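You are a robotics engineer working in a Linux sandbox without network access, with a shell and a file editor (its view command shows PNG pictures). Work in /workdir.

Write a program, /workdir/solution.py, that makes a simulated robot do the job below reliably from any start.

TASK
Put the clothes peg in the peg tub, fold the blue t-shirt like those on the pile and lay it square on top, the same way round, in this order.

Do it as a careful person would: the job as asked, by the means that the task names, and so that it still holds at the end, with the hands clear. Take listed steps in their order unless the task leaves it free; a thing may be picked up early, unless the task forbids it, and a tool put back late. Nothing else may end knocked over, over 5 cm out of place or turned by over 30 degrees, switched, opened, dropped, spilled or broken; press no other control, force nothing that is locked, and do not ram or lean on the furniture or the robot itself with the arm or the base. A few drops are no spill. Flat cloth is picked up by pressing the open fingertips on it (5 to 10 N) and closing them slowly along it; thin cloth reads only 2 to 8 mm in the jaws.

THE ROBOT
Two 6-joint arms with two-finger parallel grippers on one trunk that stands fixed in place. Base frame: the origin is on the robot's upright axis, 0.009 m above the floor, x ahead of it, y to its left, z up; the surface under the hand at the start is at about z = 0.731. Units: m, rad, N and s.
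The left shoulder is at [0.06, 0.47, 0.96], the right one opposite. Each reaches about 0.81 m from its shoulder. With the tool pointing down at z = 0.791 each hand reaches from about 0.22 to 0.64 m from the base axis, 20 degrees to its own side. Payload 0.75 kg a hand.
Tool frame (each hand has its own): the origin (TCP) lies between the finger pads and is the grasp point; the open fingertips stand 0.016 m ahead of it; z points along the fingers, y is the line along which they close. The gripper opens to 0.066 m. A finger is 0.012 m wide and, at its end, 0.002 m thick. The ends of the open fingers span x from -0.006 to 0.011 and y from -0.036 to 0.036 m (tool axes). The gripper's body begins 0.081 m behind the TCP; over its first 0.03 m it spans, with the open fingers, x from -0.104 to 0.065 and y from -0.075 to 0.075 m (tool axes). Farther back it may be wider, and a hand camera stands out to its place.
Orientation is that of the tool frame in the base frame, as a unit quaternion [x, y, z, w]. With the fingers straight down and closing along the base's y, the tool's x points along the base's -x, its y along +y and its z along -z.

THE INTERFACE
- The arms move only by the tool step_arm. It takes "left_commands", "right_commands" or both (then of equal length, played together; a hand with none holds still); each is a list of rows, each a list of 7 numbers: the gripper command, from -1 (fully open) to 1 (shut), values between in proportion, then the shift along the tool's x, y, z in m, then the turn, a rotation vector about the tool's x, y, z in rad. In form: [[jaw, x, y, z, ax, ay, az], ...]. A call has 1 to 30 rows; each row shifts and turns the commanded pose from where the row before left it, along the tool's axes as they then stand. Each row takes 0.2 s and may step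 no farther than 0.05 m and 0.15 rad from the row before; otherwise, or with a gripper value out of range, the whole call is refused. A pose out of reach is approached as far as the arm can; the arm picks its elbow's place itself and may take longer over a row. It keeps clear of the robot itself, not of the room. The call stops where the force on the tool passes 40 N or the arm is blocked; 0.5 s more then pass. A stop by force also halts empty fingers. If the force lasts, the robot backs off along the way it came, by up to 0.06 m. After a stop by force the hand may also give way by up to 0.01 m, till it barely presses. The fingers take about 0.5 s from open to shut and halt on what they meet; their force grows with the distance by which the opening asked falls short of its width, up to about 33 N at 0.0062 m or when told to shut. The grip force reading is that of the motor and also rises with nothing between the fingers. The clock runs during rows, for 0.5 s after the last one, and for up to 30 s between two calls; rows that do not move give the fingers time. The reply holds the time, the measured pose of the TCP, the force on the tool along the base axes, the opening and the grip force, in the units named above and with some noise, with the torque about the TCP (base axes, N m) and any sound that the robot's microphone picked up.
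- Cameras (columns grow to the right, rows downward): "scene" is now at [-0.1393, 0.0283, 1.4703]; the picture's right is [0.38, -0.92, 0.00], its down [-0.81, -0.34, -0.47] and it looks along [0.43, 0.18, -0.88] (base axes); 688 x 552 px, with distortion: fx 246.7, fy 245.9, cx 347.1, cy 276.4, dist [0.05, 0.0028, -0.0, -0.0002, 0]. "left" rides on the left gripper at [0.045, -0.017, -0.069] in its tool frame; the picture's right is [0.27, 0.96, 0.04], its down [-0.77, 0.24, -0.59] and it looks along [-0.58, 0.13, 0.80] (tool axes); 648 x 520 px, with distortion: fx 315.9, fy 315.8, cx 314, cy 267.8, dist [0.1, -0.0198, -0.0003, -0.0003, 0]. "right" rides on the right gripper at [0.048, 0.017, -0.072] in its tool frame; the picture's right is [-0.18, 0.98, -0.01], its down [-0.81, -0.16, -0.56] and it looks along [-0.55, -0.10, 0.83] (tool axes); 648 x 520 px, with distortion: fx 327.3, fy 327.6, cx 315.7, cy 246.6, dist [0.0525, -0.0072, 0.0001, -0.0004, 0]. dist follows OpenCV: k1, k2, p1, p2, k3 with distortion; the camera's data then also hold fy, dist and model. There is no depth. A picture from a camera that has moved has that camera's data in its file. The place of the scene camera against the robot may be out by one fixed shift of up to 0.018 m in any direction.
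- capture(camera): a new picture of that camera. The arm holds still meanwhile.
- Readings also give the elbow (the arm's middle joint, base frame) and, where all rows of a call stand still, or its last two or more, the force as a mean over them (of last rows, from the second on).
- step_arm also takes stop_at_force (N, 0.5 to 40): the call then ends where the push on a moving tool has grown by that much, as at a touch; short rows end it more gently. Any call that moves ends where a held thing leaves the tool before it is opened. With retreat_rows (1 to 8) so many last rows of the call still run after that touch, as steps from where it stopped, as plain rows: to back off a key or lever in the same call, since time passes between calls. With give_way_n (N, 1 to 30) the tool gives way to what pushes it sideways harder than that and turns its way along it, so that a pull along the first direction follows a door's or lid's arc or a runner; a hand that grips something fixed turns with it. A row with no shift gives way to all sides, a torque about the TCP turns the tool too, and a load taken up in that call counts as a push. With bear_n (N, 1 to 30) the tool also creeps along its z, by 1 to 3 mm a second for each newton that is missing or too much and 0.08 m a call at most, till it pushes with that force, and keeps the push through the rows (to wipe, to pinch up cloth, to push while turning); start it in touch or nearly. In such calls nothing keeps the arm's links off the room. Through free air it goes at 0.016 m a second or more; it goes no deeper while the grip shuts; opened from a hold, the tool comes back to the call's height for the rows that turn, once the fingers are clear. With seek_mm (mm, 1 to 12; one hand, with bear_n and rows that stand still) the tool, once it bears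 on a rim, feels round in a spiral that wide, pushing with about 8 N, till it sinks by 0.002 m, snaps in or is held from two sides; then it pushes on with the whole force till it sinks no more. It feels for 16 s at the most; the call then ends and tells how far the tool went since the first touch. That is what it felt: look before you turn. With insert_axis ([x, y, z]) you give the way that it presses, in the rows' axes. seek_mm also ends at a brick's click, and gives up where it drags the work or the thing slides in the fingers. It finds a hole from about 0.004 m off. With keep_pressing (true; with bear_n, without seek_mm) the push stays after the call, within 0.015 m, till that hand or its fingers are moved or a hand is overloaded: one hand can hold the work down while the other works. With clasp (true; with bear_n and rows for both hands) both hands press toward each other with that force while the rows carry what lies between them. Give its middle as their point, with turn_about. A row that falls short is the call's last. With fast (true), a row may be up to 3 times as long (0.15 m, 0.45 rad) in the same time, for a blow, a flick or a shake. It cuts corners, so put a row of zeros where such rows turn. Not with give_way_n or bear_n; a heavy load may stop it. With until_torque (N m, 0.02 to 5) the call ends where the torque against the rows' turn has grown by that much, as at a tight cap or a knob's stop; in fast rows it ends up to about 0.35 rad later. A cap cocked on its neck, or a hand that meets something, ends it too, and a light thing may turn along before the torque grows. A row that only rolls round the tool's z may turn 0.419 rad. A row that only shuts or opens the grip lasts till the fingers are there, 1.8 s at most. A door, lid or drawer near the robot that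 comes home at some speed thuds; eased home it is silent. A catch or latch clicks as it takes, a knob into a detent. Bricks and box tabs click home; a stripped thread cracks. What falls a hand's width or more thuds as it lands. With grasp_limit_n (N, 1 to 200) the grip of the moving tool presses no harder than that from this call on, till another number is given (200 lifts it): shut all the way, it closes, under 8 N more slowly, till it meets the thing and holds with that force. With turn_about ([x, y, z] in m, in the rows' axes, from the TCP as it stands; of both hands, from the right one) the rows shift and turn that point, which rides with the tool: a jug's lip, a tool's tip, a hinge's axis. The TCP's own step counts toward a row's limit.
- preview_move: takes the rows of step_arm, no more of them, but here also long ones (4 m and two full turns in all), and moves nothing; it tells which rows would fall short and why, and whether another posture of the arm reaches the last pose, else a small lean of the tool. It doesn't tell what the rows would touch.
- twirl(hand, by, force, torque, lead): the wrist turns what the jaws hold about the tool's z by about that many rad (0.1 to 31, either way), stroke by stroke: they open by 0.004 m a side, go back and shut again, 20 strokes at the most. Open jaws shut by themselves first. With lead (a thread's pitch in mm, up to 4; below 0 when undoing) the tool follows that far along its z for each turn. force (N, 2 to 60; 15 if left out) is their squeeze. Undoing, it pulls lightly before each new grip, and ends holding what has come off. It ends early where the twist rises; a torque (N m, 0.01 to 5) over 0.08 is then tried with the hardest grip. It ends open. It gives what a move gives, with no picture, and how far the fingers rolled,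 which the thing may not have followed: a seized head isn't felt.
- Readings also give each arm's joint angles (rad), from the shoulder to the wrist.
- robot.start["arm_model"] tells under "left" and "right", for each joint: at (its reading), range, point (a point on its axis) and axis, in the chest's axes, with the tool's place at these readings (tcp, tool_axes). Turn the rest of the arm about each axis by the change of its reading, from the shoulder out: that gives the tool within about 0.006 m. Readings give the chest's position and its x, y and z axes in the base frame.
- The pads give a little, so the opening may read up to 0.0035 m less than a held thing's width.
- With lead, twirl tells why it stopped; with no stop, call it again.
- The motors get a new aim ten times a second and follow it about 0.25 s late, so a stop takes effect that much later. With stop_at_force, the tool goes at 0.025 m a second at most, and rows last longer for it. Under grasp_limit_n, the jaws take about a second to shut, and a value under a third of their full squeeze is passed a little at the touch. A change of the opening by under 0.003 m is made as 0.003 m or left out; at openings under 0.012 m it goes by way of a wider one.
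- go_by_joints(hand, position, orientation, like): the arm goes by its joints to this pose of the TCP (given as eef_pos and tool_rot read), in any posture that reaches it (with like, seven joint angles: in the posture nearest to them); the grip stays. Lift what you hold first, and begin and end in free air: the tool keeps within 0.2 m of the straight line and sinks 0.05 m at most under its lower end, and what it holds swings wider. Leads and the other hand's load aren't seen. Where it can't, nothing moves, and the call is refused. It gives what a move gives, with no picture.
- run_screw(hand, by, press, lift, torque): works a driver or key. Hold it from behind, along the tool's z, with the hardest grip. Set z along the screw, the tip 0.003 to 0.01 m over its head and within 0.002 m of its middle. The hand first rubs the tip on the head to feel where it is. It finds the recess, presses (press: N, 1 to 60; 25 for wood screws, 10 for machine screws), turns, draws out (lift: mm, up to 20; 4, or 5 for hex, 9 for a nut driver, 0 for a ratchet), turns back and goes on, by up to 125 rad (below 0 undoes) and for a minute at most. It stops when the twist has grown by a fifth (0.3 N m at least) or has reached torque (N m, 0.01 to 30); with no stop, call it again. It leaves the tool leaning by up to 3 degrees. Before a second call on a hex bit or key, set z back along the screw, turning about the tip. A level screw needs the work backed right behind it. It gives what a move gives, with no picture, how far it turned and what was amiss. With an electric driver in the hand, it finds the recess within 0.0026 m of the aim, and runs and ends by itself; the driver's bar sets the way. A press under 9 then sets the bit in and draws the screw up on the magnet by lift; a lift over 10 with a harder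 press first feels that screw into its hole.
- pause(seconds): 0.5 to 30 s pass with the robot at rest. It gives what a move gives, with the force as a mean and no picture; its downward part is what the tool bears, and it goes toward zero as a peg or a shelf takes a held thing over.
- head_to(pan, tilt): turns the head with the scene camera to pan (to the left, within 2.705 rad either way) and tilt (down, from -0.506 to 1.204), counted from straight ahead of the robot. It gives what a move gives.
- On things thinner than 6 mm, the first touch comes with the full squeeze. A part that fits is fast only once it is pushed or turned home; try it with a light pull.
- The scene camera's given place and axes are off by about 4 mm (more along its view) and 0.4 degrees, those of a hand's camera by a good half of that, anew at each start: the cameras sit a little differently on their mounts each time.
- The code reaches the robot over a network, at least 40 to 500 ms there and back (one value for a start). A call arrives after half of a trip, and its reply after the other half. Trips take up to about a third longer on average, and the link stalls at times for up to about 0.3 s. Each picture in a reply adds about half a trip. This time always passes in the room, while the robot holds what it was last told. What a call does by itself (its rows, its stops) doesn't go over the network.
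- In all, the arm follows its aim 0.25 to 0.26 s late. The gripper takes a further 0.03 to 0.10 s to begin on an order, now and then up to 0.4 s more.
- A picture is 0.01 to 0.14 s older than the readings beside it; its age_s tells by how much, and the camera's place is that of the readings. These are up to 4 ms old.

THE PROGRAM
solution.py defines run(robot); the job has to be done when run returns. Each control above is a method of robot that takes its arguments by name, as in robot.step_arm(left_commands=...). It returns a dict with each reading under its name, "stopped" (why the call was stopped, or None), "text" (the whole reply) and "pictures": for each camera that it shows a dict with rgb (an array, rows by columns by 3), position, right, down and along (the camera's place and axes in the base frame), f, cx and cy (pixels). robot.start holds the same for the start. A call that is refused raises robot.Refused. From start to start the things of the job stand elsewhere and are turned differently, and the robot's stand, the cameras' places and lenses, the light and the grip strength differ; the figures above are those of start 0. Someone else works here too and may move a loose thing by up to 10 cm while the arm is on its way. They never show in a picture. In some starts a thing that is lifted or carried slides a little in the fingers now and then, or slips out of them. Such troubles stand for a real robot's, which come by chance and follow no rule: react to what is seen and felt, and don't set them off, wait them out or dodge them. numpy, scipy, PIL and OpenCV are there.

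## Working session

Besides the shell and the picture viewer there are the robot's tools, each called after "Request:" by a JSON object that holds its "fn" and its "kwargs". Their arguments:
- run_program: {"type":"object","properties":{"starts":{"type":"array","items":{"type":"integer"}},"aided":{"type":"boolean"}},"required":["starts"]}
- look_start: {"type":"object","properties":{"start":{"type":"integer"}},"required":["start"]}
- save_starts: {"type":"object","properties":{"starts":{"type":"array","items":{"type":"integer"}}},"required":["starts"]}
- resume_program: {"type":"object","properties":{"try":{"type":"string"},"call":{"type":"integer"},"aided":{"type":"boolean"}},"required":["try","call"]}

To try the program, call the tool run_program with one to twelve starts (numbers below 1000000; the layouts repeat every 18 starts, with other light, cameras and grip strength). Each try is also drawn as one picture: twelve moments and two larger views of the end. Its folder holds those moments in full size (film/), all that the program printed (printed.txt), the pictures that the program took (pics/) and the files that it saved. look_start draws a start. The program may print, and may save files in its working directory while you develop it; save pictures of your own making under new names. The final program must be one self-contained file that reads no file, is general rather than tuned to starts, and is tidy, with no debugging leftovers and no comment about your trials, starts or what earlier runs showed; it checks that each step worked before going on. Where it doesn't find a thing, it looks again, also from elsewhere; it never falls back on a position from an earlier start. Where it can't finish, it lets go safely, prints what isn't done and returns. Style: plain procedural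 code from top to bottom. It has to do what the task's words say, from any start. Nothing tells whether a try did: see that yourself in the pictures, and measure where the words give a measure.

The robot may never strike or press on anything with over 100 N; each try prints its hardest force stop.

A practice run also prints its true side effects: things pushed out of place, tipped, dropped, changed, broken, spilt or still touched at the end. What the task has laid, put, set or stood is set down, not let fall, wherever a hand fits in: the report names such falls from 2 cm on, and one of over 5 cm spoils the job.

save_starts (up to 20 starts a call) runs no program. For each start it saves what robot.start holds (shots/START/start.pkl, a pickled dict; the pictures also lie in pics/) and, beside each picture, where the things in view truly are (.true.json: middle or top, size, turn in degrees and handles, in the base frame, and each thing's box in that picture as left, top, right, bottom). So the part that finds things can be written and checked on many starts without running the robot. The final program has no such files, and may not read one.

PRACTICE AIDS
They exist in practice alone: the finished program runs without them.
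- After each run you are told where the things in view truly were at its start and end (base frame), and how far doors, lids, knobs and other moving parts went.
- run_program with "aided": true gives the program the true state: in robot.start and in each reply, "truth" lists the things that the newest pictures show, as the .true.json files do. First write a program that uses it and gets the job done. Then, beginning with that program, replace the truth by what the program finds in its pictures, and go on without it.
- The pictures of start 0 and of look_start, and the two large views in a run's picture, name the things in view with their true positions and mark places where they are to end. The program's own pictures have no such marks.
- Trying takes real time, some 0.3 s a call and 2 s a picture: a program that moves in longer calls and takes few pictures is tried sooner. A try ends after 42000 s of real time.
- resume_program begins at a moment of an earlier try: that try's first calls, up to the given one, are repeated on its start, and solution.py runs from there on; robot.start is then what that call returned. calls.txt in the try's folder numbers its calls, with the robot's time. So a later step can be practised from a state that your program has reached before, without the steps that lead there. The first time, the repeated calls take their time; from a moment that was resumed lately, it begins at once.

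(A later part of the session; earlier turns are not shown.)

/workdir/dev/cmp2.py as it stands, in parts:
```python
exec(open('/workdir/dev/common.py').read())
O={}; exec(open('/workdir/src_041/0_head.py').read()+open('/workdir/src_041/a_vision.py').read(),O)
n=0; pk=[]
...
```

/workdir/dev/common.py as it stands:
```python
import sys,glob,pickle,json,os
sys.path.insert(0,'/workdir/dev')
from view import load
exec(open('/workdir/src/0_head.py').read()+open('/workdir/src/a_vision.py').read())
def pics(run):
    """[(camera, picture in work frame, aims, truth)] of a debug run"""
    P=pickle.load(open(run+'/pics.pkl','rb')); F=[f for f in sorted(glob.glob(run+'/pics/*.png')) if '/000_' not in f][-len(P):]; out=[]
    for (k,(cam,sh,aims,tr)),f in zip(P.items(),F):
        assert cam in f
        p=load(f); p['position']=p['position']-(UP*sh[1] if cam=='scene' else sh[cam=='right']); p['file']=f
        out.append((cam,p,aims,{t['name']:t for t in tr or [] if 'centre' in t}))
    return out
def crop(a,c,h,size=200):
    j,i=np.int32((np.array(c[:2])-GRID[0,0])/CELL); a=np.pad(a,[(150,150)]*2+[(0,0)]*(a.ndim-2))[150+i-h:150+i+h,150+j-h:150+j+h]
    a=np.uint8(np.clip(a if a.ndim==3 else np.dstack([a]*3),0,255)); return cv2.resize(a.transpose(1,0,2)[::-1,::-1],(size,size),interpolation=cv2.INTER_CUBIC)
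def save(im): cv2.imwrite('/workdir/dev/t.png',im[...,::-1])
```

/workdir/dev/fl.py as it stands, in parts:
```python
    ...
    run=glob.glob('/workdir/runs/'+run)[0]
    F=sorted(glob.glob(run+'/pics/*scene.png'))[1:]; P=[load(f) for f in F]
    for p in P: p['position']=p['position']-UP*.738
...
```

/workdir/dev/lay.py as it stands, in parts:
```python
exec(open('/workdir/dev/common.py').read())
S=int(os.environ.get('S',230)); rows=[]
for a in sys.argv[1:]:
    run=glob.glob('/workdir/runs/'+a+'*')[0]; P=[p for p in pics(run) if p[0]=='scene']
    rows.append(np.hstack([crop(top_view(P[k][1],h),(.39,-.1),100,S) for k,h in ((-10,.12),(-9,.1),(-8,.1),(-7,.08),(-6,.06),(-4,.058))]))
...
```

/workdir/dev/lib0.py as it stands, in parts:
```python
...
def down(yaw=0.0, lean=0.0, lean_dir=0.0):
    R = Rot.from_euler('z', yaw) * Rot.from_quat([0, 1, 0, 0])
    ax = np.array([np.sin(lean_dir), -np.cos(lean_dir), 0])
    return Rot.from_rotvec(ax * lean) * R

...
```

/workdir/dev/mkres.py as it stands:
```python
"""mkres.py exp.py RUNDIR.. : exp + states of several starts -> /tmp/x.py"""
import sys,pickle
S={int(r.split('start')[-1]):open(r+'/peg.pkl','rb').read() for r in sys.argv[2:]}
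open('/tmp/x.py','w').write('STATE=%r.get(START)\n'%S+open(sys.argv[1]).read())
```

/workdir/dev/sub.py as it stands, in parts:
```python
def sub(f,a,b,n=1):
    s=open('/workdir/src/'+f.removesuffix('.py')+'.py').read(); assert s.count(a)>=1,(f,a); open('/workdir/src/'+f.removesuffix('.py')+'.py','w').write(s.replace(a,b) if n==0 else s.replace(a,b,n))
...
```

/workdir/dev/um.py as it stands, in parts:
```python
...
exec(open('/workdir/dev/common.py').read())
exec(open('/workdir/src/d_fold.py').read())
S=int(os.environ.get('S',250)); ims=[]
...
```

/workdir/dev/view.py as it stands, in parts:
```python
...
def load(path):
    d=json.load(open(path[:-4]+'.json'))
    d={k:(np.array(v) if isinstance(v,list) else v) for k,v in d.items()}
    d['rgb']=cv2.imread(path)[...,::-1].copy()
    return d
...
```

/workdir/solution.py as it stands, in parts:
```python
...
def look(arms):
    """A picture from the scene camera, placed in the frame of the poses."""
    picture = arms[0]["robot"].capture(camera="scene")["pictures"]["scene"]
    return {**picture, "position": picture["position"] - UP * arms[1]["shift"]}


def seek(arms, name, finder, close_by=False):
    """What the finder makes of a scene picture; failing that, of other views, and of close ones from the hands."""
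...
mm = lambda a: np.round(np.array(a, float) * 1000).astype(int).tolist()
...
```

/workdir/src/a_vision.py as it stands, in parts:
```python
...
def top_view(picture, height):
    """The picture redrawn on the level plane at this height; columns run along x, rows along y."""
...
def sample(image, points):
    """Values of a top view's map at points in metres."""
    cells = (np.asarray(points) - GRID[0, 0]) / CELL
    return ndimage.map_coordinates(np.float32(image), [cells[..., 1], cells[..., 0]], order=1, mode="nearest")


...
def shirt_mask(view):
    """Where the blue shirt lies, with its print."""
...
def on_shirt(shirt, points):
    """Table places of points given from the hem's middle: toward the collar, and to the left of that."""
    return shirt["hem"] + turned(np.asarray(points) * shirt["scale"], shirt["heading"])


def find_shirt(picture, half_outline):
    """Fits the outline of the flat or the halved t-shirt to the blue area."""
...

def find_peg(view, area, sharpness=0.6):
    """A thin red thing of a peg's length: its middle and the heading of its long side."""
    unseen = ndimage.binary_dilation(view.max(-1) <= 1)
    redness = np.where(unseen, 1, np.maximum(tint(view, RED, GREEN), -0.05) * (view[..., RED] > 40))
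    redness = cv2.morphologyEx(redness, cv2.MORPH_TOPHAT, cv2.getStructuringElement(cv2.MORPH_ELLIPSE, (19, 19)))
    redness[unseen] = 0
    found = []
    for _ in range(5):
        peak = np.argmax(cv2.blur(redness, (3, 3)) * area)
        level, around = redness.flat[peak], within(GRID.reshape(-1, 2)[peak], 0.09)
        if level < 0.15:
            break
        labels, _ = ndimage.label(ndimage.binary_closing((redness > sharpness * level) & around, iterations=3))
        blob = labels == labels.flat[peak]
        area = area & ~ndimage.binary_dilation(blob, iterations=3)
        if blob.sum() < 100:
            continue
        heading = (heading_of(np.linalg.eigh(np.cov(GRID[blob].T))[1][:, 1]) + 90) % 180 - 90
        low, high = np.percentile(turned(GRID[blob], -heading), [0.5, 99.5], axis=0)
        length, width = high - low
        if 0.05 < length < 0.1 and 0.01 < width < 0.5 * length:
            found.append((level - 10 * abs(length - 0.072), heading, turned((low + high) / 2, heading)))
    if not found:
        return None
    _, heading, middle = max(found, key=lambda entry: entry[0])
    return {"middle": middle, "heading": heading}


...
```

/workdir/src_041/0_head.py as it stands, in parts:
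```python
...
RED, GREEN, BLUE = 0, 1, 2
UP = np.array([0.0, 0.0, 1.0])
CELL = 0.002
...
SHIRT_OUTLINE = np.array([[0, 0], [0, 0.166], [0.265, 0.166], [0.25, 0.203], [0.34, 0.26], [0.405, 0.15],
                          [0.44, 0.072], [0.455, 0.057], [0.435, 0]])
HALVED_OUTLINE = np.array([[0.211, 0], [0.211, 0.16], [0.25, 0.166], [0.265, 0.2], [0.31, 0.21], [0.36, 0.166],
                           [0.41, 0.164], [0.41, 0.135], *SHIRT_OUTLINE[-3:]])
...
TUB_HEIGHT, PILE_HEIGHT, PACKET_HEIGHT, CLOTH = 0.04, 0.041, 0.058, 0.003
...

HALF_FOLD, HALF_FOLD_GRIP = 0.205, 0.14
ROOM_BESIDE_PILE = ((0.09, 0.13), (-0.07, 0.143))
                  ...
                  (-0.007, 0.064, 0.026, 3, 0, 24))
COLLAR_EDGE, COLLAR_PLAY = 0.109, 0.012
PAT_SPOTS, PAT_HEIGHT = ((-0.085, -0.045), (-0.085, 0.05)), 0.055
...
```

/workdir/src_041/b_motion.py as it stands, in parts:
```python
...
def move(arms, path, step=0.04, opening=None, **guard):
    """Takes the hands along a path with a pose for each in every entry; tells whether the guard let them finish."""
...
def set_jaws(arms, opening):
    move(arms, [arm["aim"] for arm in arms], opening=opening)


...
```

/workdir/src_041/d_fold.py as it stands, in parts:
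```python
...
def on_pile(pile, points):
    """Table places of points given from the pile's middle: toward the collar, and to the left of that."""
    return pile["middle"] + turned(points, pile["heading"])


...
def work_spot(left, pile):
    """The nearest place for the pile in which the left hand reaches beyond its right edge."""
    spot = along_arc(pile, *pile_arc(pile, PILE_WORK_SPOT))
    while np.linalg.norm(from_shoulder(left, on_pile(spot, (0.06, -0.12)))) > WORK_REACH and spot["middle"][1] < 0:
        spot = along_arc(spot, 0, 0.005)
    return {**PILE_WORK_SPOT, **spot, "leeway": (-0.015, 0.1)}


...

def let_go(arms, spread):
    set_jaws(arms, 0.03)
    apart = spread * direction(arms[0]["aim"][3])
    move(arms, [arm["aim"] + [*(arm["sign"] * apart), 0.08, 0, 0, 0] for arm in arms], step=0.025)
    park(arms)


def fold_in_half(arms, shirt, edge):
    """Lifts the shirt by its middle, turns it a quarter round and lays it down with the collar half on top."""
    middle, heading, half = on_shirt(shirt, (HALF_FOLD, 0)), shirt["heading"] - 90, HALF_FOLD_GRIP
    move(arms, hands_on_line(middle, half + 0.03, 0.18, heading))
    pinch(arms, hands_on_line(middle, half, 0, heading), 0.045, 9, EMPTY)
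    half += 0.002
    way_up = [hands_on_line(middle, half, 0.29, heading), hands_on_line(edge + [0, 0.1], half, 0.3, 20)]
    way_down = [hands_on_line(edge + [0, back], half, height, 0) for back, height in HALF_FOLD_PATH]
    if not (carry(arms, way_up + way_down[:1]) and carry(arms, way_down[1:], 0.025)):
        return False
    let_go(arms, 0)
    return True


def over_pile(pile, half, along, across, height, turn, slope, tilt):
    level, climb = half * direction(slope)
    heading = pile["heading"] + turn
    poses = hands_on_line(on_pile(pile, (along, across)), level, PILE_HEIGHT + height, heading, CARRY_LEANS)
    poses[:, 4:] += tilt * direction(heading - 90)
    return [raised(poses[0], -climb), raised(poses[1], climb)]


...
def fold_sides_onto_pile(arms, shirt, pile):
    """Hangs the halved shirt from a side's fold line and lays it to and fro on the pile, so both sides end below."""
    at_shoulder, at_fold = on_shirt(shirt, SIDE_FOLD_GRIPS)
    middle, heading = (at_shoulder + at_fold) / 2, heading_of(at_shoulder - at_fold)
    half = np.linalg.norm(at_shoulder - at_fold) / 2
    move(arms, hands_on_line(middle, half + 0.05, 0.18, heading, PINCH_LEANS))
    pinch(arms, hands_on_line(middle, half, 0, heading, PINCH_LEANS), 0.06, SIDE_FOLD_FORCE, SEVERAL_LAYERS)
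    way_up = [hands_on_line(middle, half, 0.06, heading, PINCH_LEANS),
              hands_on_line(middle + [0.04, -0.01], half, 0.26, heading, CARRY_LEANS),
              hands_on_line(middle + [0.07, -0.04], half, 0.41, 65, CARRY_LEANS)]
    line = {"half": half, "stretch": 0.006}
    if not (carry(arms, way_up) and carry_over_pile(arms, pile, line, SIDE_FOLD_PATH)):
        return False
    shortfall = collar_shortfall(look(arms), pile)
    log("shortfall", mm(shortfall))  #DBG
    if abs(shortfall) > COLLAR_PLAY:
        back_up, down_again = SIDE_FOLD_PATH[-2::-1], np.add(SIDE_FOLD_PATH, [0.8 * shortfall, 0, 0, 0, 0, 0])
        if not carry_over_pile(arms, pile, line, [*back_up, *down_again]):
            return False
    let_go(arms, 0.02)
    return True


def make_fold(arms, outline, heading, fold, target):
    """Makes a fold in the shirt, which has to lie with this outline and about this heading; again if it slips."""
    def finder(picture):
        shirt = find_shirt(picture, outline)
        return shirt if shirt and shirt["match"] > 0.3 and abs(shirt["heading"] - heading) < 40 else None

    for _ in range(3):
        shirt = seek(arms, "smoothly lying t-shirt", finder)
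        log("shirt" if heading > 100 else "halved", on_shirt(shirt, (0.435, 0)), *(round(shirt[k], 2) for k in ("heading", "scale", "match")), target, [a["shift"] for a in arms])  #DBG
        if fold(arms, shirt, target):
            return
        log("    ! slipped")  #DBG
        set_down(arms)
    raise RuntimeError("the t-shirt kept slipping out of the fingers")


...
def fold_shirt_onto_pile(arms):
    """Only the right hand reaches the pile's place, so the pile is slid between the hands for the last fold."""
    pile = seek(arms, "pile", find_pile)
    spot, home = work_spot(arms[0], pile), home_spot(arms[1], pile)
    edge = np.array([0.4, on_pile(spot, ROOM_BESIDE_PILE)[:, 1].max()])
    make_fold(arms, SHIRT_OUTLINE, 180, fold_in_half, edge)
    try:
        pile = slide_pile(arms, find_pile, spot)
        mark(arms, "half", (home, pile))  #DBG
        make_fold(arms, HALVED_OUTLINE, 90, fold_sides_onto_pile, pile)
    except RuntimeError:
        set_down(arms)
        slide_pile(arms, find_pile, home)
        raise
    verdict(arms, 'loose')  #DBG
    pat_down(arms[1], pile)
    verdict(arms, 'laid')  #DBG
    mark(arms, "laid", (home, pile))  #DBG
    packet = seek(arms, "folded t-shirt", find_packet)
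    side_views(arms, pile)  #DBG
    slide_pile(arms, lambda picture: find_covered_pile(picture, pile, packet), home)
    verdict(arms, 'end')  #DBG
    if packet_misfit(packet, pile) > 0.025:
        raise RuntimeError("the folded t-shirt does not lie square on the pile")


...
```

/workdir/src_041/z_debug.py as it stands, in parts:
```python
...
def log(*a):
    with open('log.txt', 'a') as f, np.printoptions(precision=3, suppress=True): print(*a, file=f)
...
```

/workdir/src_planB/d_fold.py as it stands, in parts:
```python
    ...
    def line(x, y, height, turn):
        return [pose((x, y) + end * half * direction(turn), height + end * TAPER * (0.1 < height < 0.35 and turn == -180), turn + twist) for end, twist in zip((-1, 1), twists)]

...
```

View /workdir/dev/t.png

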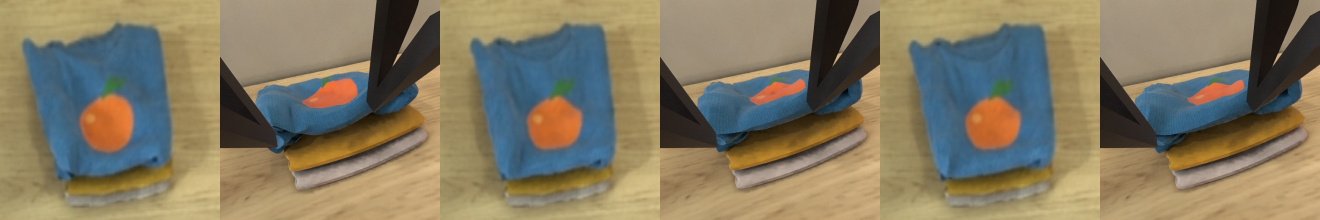

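```bash
cd /workdir
python3 - <<'EOF'
exec(open('/workdir/dev/sub.py').read())
sub('0_head.py','''COLLAR_EDGE, COLLAR_PLAY''','''# The opened fingers then brush the thick fold outward and press it down.
BRUSH_PATH = ((-0.007, 0.084, 0.028, 3, 0, 12), (-0.007, 0.1, 0.023, 3, 0, 0), (-0.007, 0.1, 0.011, 3, 0, 0))
COLLAR_EDGE, COLLAR_PLAY''')
sub('d_fold.py','''    let_go(arms, 0.02)
''','''    set_jaws(arms, 0.03)
    move(arms, [over_pile(pile, half + line["stretch"], *place) for place in BRUSH_PATH], step=0.012)
    withdraw(arms, 0.02)
''')
sub('d_fold.py','''    let_go(arms, 0)
''','''    set_jaws(arms, 0.03)
    withdraw(arms, 0)
''')
sub('d_fold.py','''def let_go(arms, spread):
    set_jaws(arms, 0.03)
''','''def withdraw(arms, spread):
''')
EOF
cat > dev/pl.py <<'EOF'
exec(open('/workdir/dev/common.py').read())
if not os.path.exists('/tmp/halved.pkl'):
    D=[]
    for run in sorted(sum([glob.glob('/workdir/runs/'+a+'*') for a in '032 033 035 037 039 041 042 051'.split()],[])):
        P=[load(f) for f in sorted(glob.glob(run+'/pics/*scene.png'))[1:]]
        for p in P: p['position']=p['position']-UP*.738
        A=[(lambda m:0 if m is None else m.sum()*CELL**2)(shirt_mask(top_view(p,.003))) for p in P]; K=[i for i,a in enumerate(A) if .062<a<.09]
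        if K: p=P[K[len(K)//2]]; D.append((run[-12:].replace('_start',':'),p,find_shirt(p,HALVED_OUTLINE)))
    pickle.dump(D,open('/tmp/halved.pkl','wb'))
R=[]
for n,p,s in pickle.load(open('/tmp/halved.pkl','rb')):
    v=top_view(p,.003); shade=cv2.GaussianBlur(np.log(v[...,BLUE]),(0,0),1); g=cv2.morphologyEx(shade,cv2.MORPH_GRADIENT,np.ones((7,7)))
    pts=np.stack(np.meshgrid(np.arange(.33,.40,.004),np.arange(.07,.125,.004)),-1)
    a=sample(g,on_shirt(s,pts)); R.append((a.mean(),np.percentile(a,90),sample(shade,on_shirt(s,pts)).std(),s['match'],n,int(n[-3:])%18))
R.sort(reverse=True)
for r in R[:10]: print(np.round(r[:4],2),*r[4:])
print(len(R),np.median([r[:4] for r in R],0).round(2))
EOF
python3 dev/pl.py
```

```text
[0.36 0.65 0.2  0.65] 033:388 10
[0.32 0.53 0.21 0.63] 042:468 0
[0.23 0.35 0.12 0.7 ] 037:419 5
[0.22 0.32 0.18 0.57] 051:468 0
[0.21 0.32 0.12 0.76] 035:404 8
[0.21 0.28 0.1  0.73] 041:437 5
[0.18 0.31 0.21 0.66] 035:396 0
[0.18 0.3  0.17 0.71] 037:417 3
[0.17 0.26 0.1  0.73] 035:401 5
[0.16 0.29 0.14 0.66] 039:435 3
79 [0.11 0.2  0.06 0.65]
```

```bash
cd /workdir
python3 - <<'EOF'
exec(open('/workdir/dev/sub.py').read())
sub('a_vision.py','''def find_peg(''','''def shoulder_is_pleated(picture):
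    """Whether a deep pleat shades the shoulder by which the halved shirt is to be taken."""
    shirt = find_shirt(picture, HALVED_OUTLINE)
    shade = cv2.GaussianBlur(np.log(top_view(picture, CLOTH)[..., BLUE]), (0, 0), 1)
    steps = cv2.morphologyEx(shade, cv2.MORPH_GRADIENT, np.ones((7, 7)))
    shoulder = np.stack(np.meshgrid(np.arange(0.33, 0.4, CELL), np.arange(0.07, 0.124, CELL)), axis=-1)
    return shirt is not None and np.percentile(sample(steps, on_shirt(shirt, shoulder)), 90) > 0.43


def find_peg(''')
sub('d_fold.py','''def fold_in_half(arms, shirt, edge):
    """Lifts the shirt by its middle, turns it a quarter round and lays it down with the collar half on top."""
    middle, heading, half = on_shirt(shirt, (HALF_FOLD, 0)),''','''def fold_in_half(arms, shirt, from_hem, edge):
    """Lifts the shirt by its middle and lays it down with the collar half on top and pointing to the left."""
    middle, heading, half = on_shirt(shirt, (from_hem, 0)),''')
sub('d_fold.py','def make_fold(arms, outline, heading, fold, target):','def make_fold(arms, outline, heading, fold, *target):')
sub('d_fold.py','if fold(arms, shirt, target):','if fold(arms, shirt, *target):')
sub('d_fold.py','''    make_fold(arms, SHIRT_OUTLINE, 180, fold_in_half, edge)
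''','''    make_fold(arms, SHIRT_OUTLINE, 180, fold_in_half, HALF_FOLD, edge)
    for _ in range(2):
        if not shoulder_is_pleated(look(arms)):
            break
        make_fold(arms, HALVED_OUTLINE, 90, fold_in_half, HALVED_EDGE, edge)
''')
sub('0_head.py','HALF_FOLD, HALF_FOLD_GRIP = 0.205, 0.14','HALF_FOLD, HALVED_EDGE, HALF_FOLD_GRIP = 0.205, 0.215, 0.14')
EOF
cat > dev/x_re.py <<'EOF'
SIDE=False
def peek(arms): pass
def own(arms,tag=''):
    p=look(arms); t=DBG['truth']['blue t-shirt']; sh=(arms[0]['shift']+arms[1]['shift'])/2
    log('OWN',shoulder_is_pleated(p),'own',mm((np.array(t['own_corners'])-sh)[:,:2]),'neck',mm(np.array(t['neck'])-sh),mm(np.array(t['corners'])[:,:2]-sh[:2]))
def resumed(arms,data):
    own(arms); pile=seek(arms,'pile',find_pile); spot=work_spot(arms[0],pile)
    make_fold(arms,HALVED_OUTLINE,90,fold_in_half,HALVED_EDGE,np.array([0.4,on_pile(spot,ROOM_BESIDE_PILE)[:,1].max()])); own(arms)
EOF
python3 dev/mkres.py dev/x_re.py runs/043* runs/033_start388 && python3 dev/b.py /tmp/x.py; wc -l solution.py; sed -n 90,92p runs/042_start468/calls.txt | paste -s; grep -n "carry" runs/033_start388/log.txt | head -4 | cut -c1-30;  grep capture runs/033_start388/calls.txt | cut -d' ' -f1 | paste -s
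```

```text
1129 solution.py
90 132.3 s step_arm	91 135.6 s step_arm	92 135.8 s capture
24: 90 carry  t118 l [543, 302
25: 90 carry  t118 r [258, 298
26: 91 carry  t122 l [542, 74,
27: 91 carry  t122 r [259, 76,
3	5	13	15	21	23	26	27	28	31	33	44	45	48	55	62	65	66	67	95	101	114	125	126	147	151	152	153	177	191	205	229	237	238	243	245
```

Request:
{"fn": "resume_program", "kwargs": {"try": "042_start468", "call": 91, "aided": true}}

```text
start 468: the program ran to its end; ended at 192 s after 44 calls; force stops 0; side effects: none; picture: runs/055_start468/film.png
truly, at the start (base frame, m): clothes peg middle [0.473, -0.148, 0.739], turned -20.0 degrees; peg tub top [0.525, 0.372, 0.735], turned -113.0 degrees; blue t-shirt middle [0.422, 0.097, 0.734], its own corners (two of the hem, then the upper outer ends) [[0.66, -0.057, 0.733], [0.641, 0.274, 0.733], [0.289, 0.337, 0.733], [0.39, -0.059, 0.757]], the middle of its top edge [0.221, 0.079, 0.733], 100% lying open; peg tub middle [0.525, 0.372, 0.752], turned -113.0 degrees; vinegar bottle middle [0.403, 0.491, 0.787], turned -99.0 degrees; oil bottle middle [0.29, 0.473, 0.787], turned -74.0 degrees; folded yellow t-shirt middle [0.413, -0.313, 0.762], turned -79.0 degrees; folded white t-shirt middle [0.412, -0.306, 0.741], turned -82.0 degrees; shaker cap middle [0.227, 0.518, 0.741], turned -61.0 degrees; red cap middle [0.48, 0.6, 0.742], turned -106.0 degrees; cruet stand middle [0.343, 0.656, 0.806], turned -89.0 degrees
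truly, at the end (base frame, m): clothes peg middle [0.521, 0.375, 0.744], turned 160.0 degrees; peg tub top [0.525, 0.372, 0.735], turned -113.0 degrees; blue t-shirt middle [0.403, 0.125, 0.739], its own corners (two of the hem, then the upper outer ends) [[0.246, 0.224, 0.733], [0.562, 0.207, 0.733], [0.57, 0.129, 0.732], [0.189, 0.134, 0.732]], the middle of its top edge [0.402, 0.249, 0.733], 53% lying open; red cap middle [0.48, 0.6, 0.742], turned -106.0 degrees; folded yellow t-shirt middle [0.413, -0.313, 0.762], turned -79.0 degrees; folded white t-shirt middle [0.412, -0.306, 0.741], turned -82.0 degrees; peg tub middle [0.525, 0.372, 0.752], turned -113.0 degrees; cruet leaflet middle [0.678, 0.754, 0.86], turned -85.0 degrees
```

Request:
{"fn": "resume_program", "kwargs": {"try": "033_start388", "call": 94, "aided": true}}

```text
start 388: the program ran to its end; ended at 176 s after 40 calls; force stops 0; side effects: none; picture: runs/056_start388/film.png
truly, at the start (base frame, m): clothes peg middle [0.481, -0.145, 0.749], turned -36.0 degrees; peg tub top [0.57, 0.334, 0.745], turned -81.0 degrees; blue t-shirt middle [0.435, 0.069, 0.744], its own corners (two of the hem, then the upper outer ends) [[0.66, -0.109, 0.743], [0.671, 0.224, 0.743], [0.327, 0.32, 0.743], [0.313, -0.063, 0.762]], the middle of its top edge [0.233, 0.069, 0.743], 100% lying open; oil bottle middle [0.34, 0.419, 0.797], turned -100.0 degrees; folded yellow t-shirt middle [0.45, -0.346, 0.772], turned -89.0 degrees; folded white t-shirt middle [0.448, -0.342, 0.751], turned -92.0 degrees; shaker cap middle [0.254, 0.444, 0.751], turned -135.0 degrees; peg tub middle [0.57, 0.334, 0.761], turned -81.0 degrees; vinegar bottle middle [0.465, 0.495, 0.797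], turned -93.0 degrees
truly, at the end (base frame, m): clothes peg middle [0.567, 0.336, 0.753], turned -171.0 degrees; peg tub top [0.57, 0.334, 0.745], turned -81.0 degrees; blue t-shirt middle [0.394, 0.15, 0.748], its own corners (two of the hem, then the upper outer ends) [[0.229, 0.241, 0.743], [0.558, 0.23, 0.745], [0.548, 0.148, 0.742], [0.197, 0.214, 0.75]], the middle of its top edge [0.402, 0.275, 0.743], 54% lying open; oil bottle middle [0.34, 0.419, 0.797], turned -100.0 degrees; vinegar bottle middle [0.465, 0.495, 0.797], turned -93.0 degrees; shaker cap middle [0.267, 0.551, 0.751], turned -95.0 degrees; shaker cap middle [0.254, 0.444, 0.751], turned -135.0 degrees; pepper shaker middle [0.253, 0.612, 0.769], turned -72.0 degrees; cruet stand middle [0.397, 0.637, 0.816], turned -97.0 degrees; folded yellow t-shirt middle [0.45, -0.346, 0.772], turned -89.0 degrees; folded white t-shirt middle [0.448, -0.342, 0.751], turned -92.0 degrees; peg tub middle [0.57, 0.334, 0.761], turned -81.0 degrees
```

```bash
cd /workdir && grep -h "OWN\|close\|!\|CRASH" runs/05[56]*/log.txt | sed 's/, /,/g' | cut -c1-160; cat > dev/re.txt <<'EOF'
exec(open('/workdir/dev/common.py').read())
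row=[]
for r in sys.argv[1:]:
    P=pics(glob.glob('/workdir/runs/'+r+'*')[0]); row+=[crop(top_view(P[k][1],.003),(.38,.13),125,260) for k in (0,-2)]
save(np.hstack(row))
EOF
python3 dev/re.txt 055 056
```

```text
OWN True own [[237,204],[541,195],[569,122],[198,147]] neck [391,235,0] [[559,19],[574,187],[237,204],[238,26]]
 57 close  t171 l [546,26,5] e [0,0,2] ln22 Fz 9.6 mx0.02 w 3.6
 57 close  t171 r [267,21,1] e [2,6,6] ln6 Fz 8.8 mx-0.06 w 3.5
OWN False own [[243,217],[559,200],[567,122],[186,127]] neck [399,242,0] [[557,19],[580,185],[243,217],[236,26]]
OWN True own [[236,241],[542,236],[576,153],[295,217]] neck [403,278,0] [[240,62],[564,55],[576,229],[236,241]]
 94 close  t156 l [560,59,5] e [4,-1,1] ln21 Fz 9.3 mx-0.09 w 3.6
 94 close  t156 r [276,53,-2] e [1,1,1] ln5 Fz 7.7 mx-0.02 w 3.9
OWN False own [[227,245],[556,234],[546,152],[195,218]] neck [400,279,0] [[226,56],[551,52],[570,223],[195,218]]
```

View /workdir/dev/t.png

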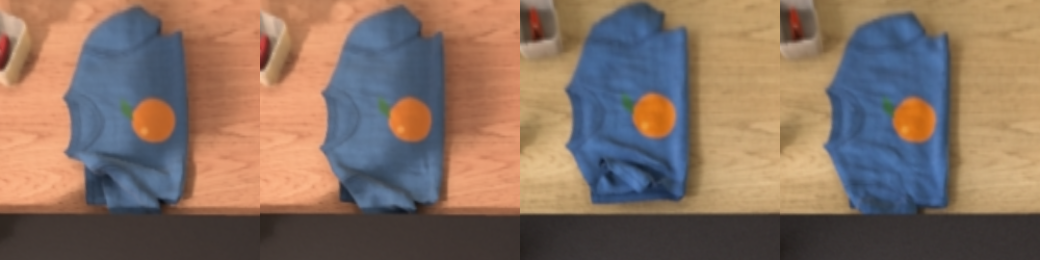

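```bash
cd /workdir
python3 dev/b.py final; wc -l solution.py; grep -c "DBG" solution.py; python3 - <<'EOF'
import pickle
exec(open('/workdir/solution.py').read())
print([n for n,p,s in pickle.load(open('/tmp/halved.pkl','rb')) if shoulder_is_pleated(p)])
EOF
diff final_042.py solution.py | grep '^>' | cut -c1-130 | tail -22
```

```text
unused [] long [] lines 1011
1011 solution.py
0
['033:388', '042:468']
>     shade = cv2.GaussianBlur(np.log(top_view(picture, CLOTH)[..., BLUE]), (0, 0), 1)
>     steps = cv2.morphologyEx(shade, cv2.MORPH_GRADIENT, np.ones((7, 7)))
>     shoulder = np.stack(np.meshgrid(np.arange(0.33, 0.4, CELL), np.arange(0.07, 0.124, CELL)), axis=-1)
>     return shirt is not None and np.percentile(sample(steps, on_shirt(shirt, shoulder)), 90) > 0.43
> 
> 
> def withdraw(arms, spread):
> def fold_in_half(arms, shirt, from_hem, edge):
>     """Lifts the shirt by its middle and lays it down with the collar half on top and pointing to the left."""
>     middle, heading, half = on_shirt(shirt, (from_hem, 0)), shirt["heading"] - 90, HALF_FOLD_GRIP
>     set_jaws(arms, 0.03)
>     withdraw(arms, 0)
>     set_jaws(arms, 0.03)
>     move(arms, [over_pile(pile, half + line["stretch"], *place) for place in BRUSH_PATH], step=0.012)
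>     withdraw(arms, 0.02)
> def make_fold(arms, outline, heading, fold, *target):
>         if fold(arms, shirt, *target):
>     make_fold(arms, SHIRT_OUTLINE, 180, fold_in_half, HALF_FOLD, edge)
>     for _ in range(2):
>         if not shoulder_is_pleated(look(arms)):
>             break
>         make_fold(arms, HALVED_OUTLINE, 90, fold_in_half, HALVED_EDGE, edge)
```

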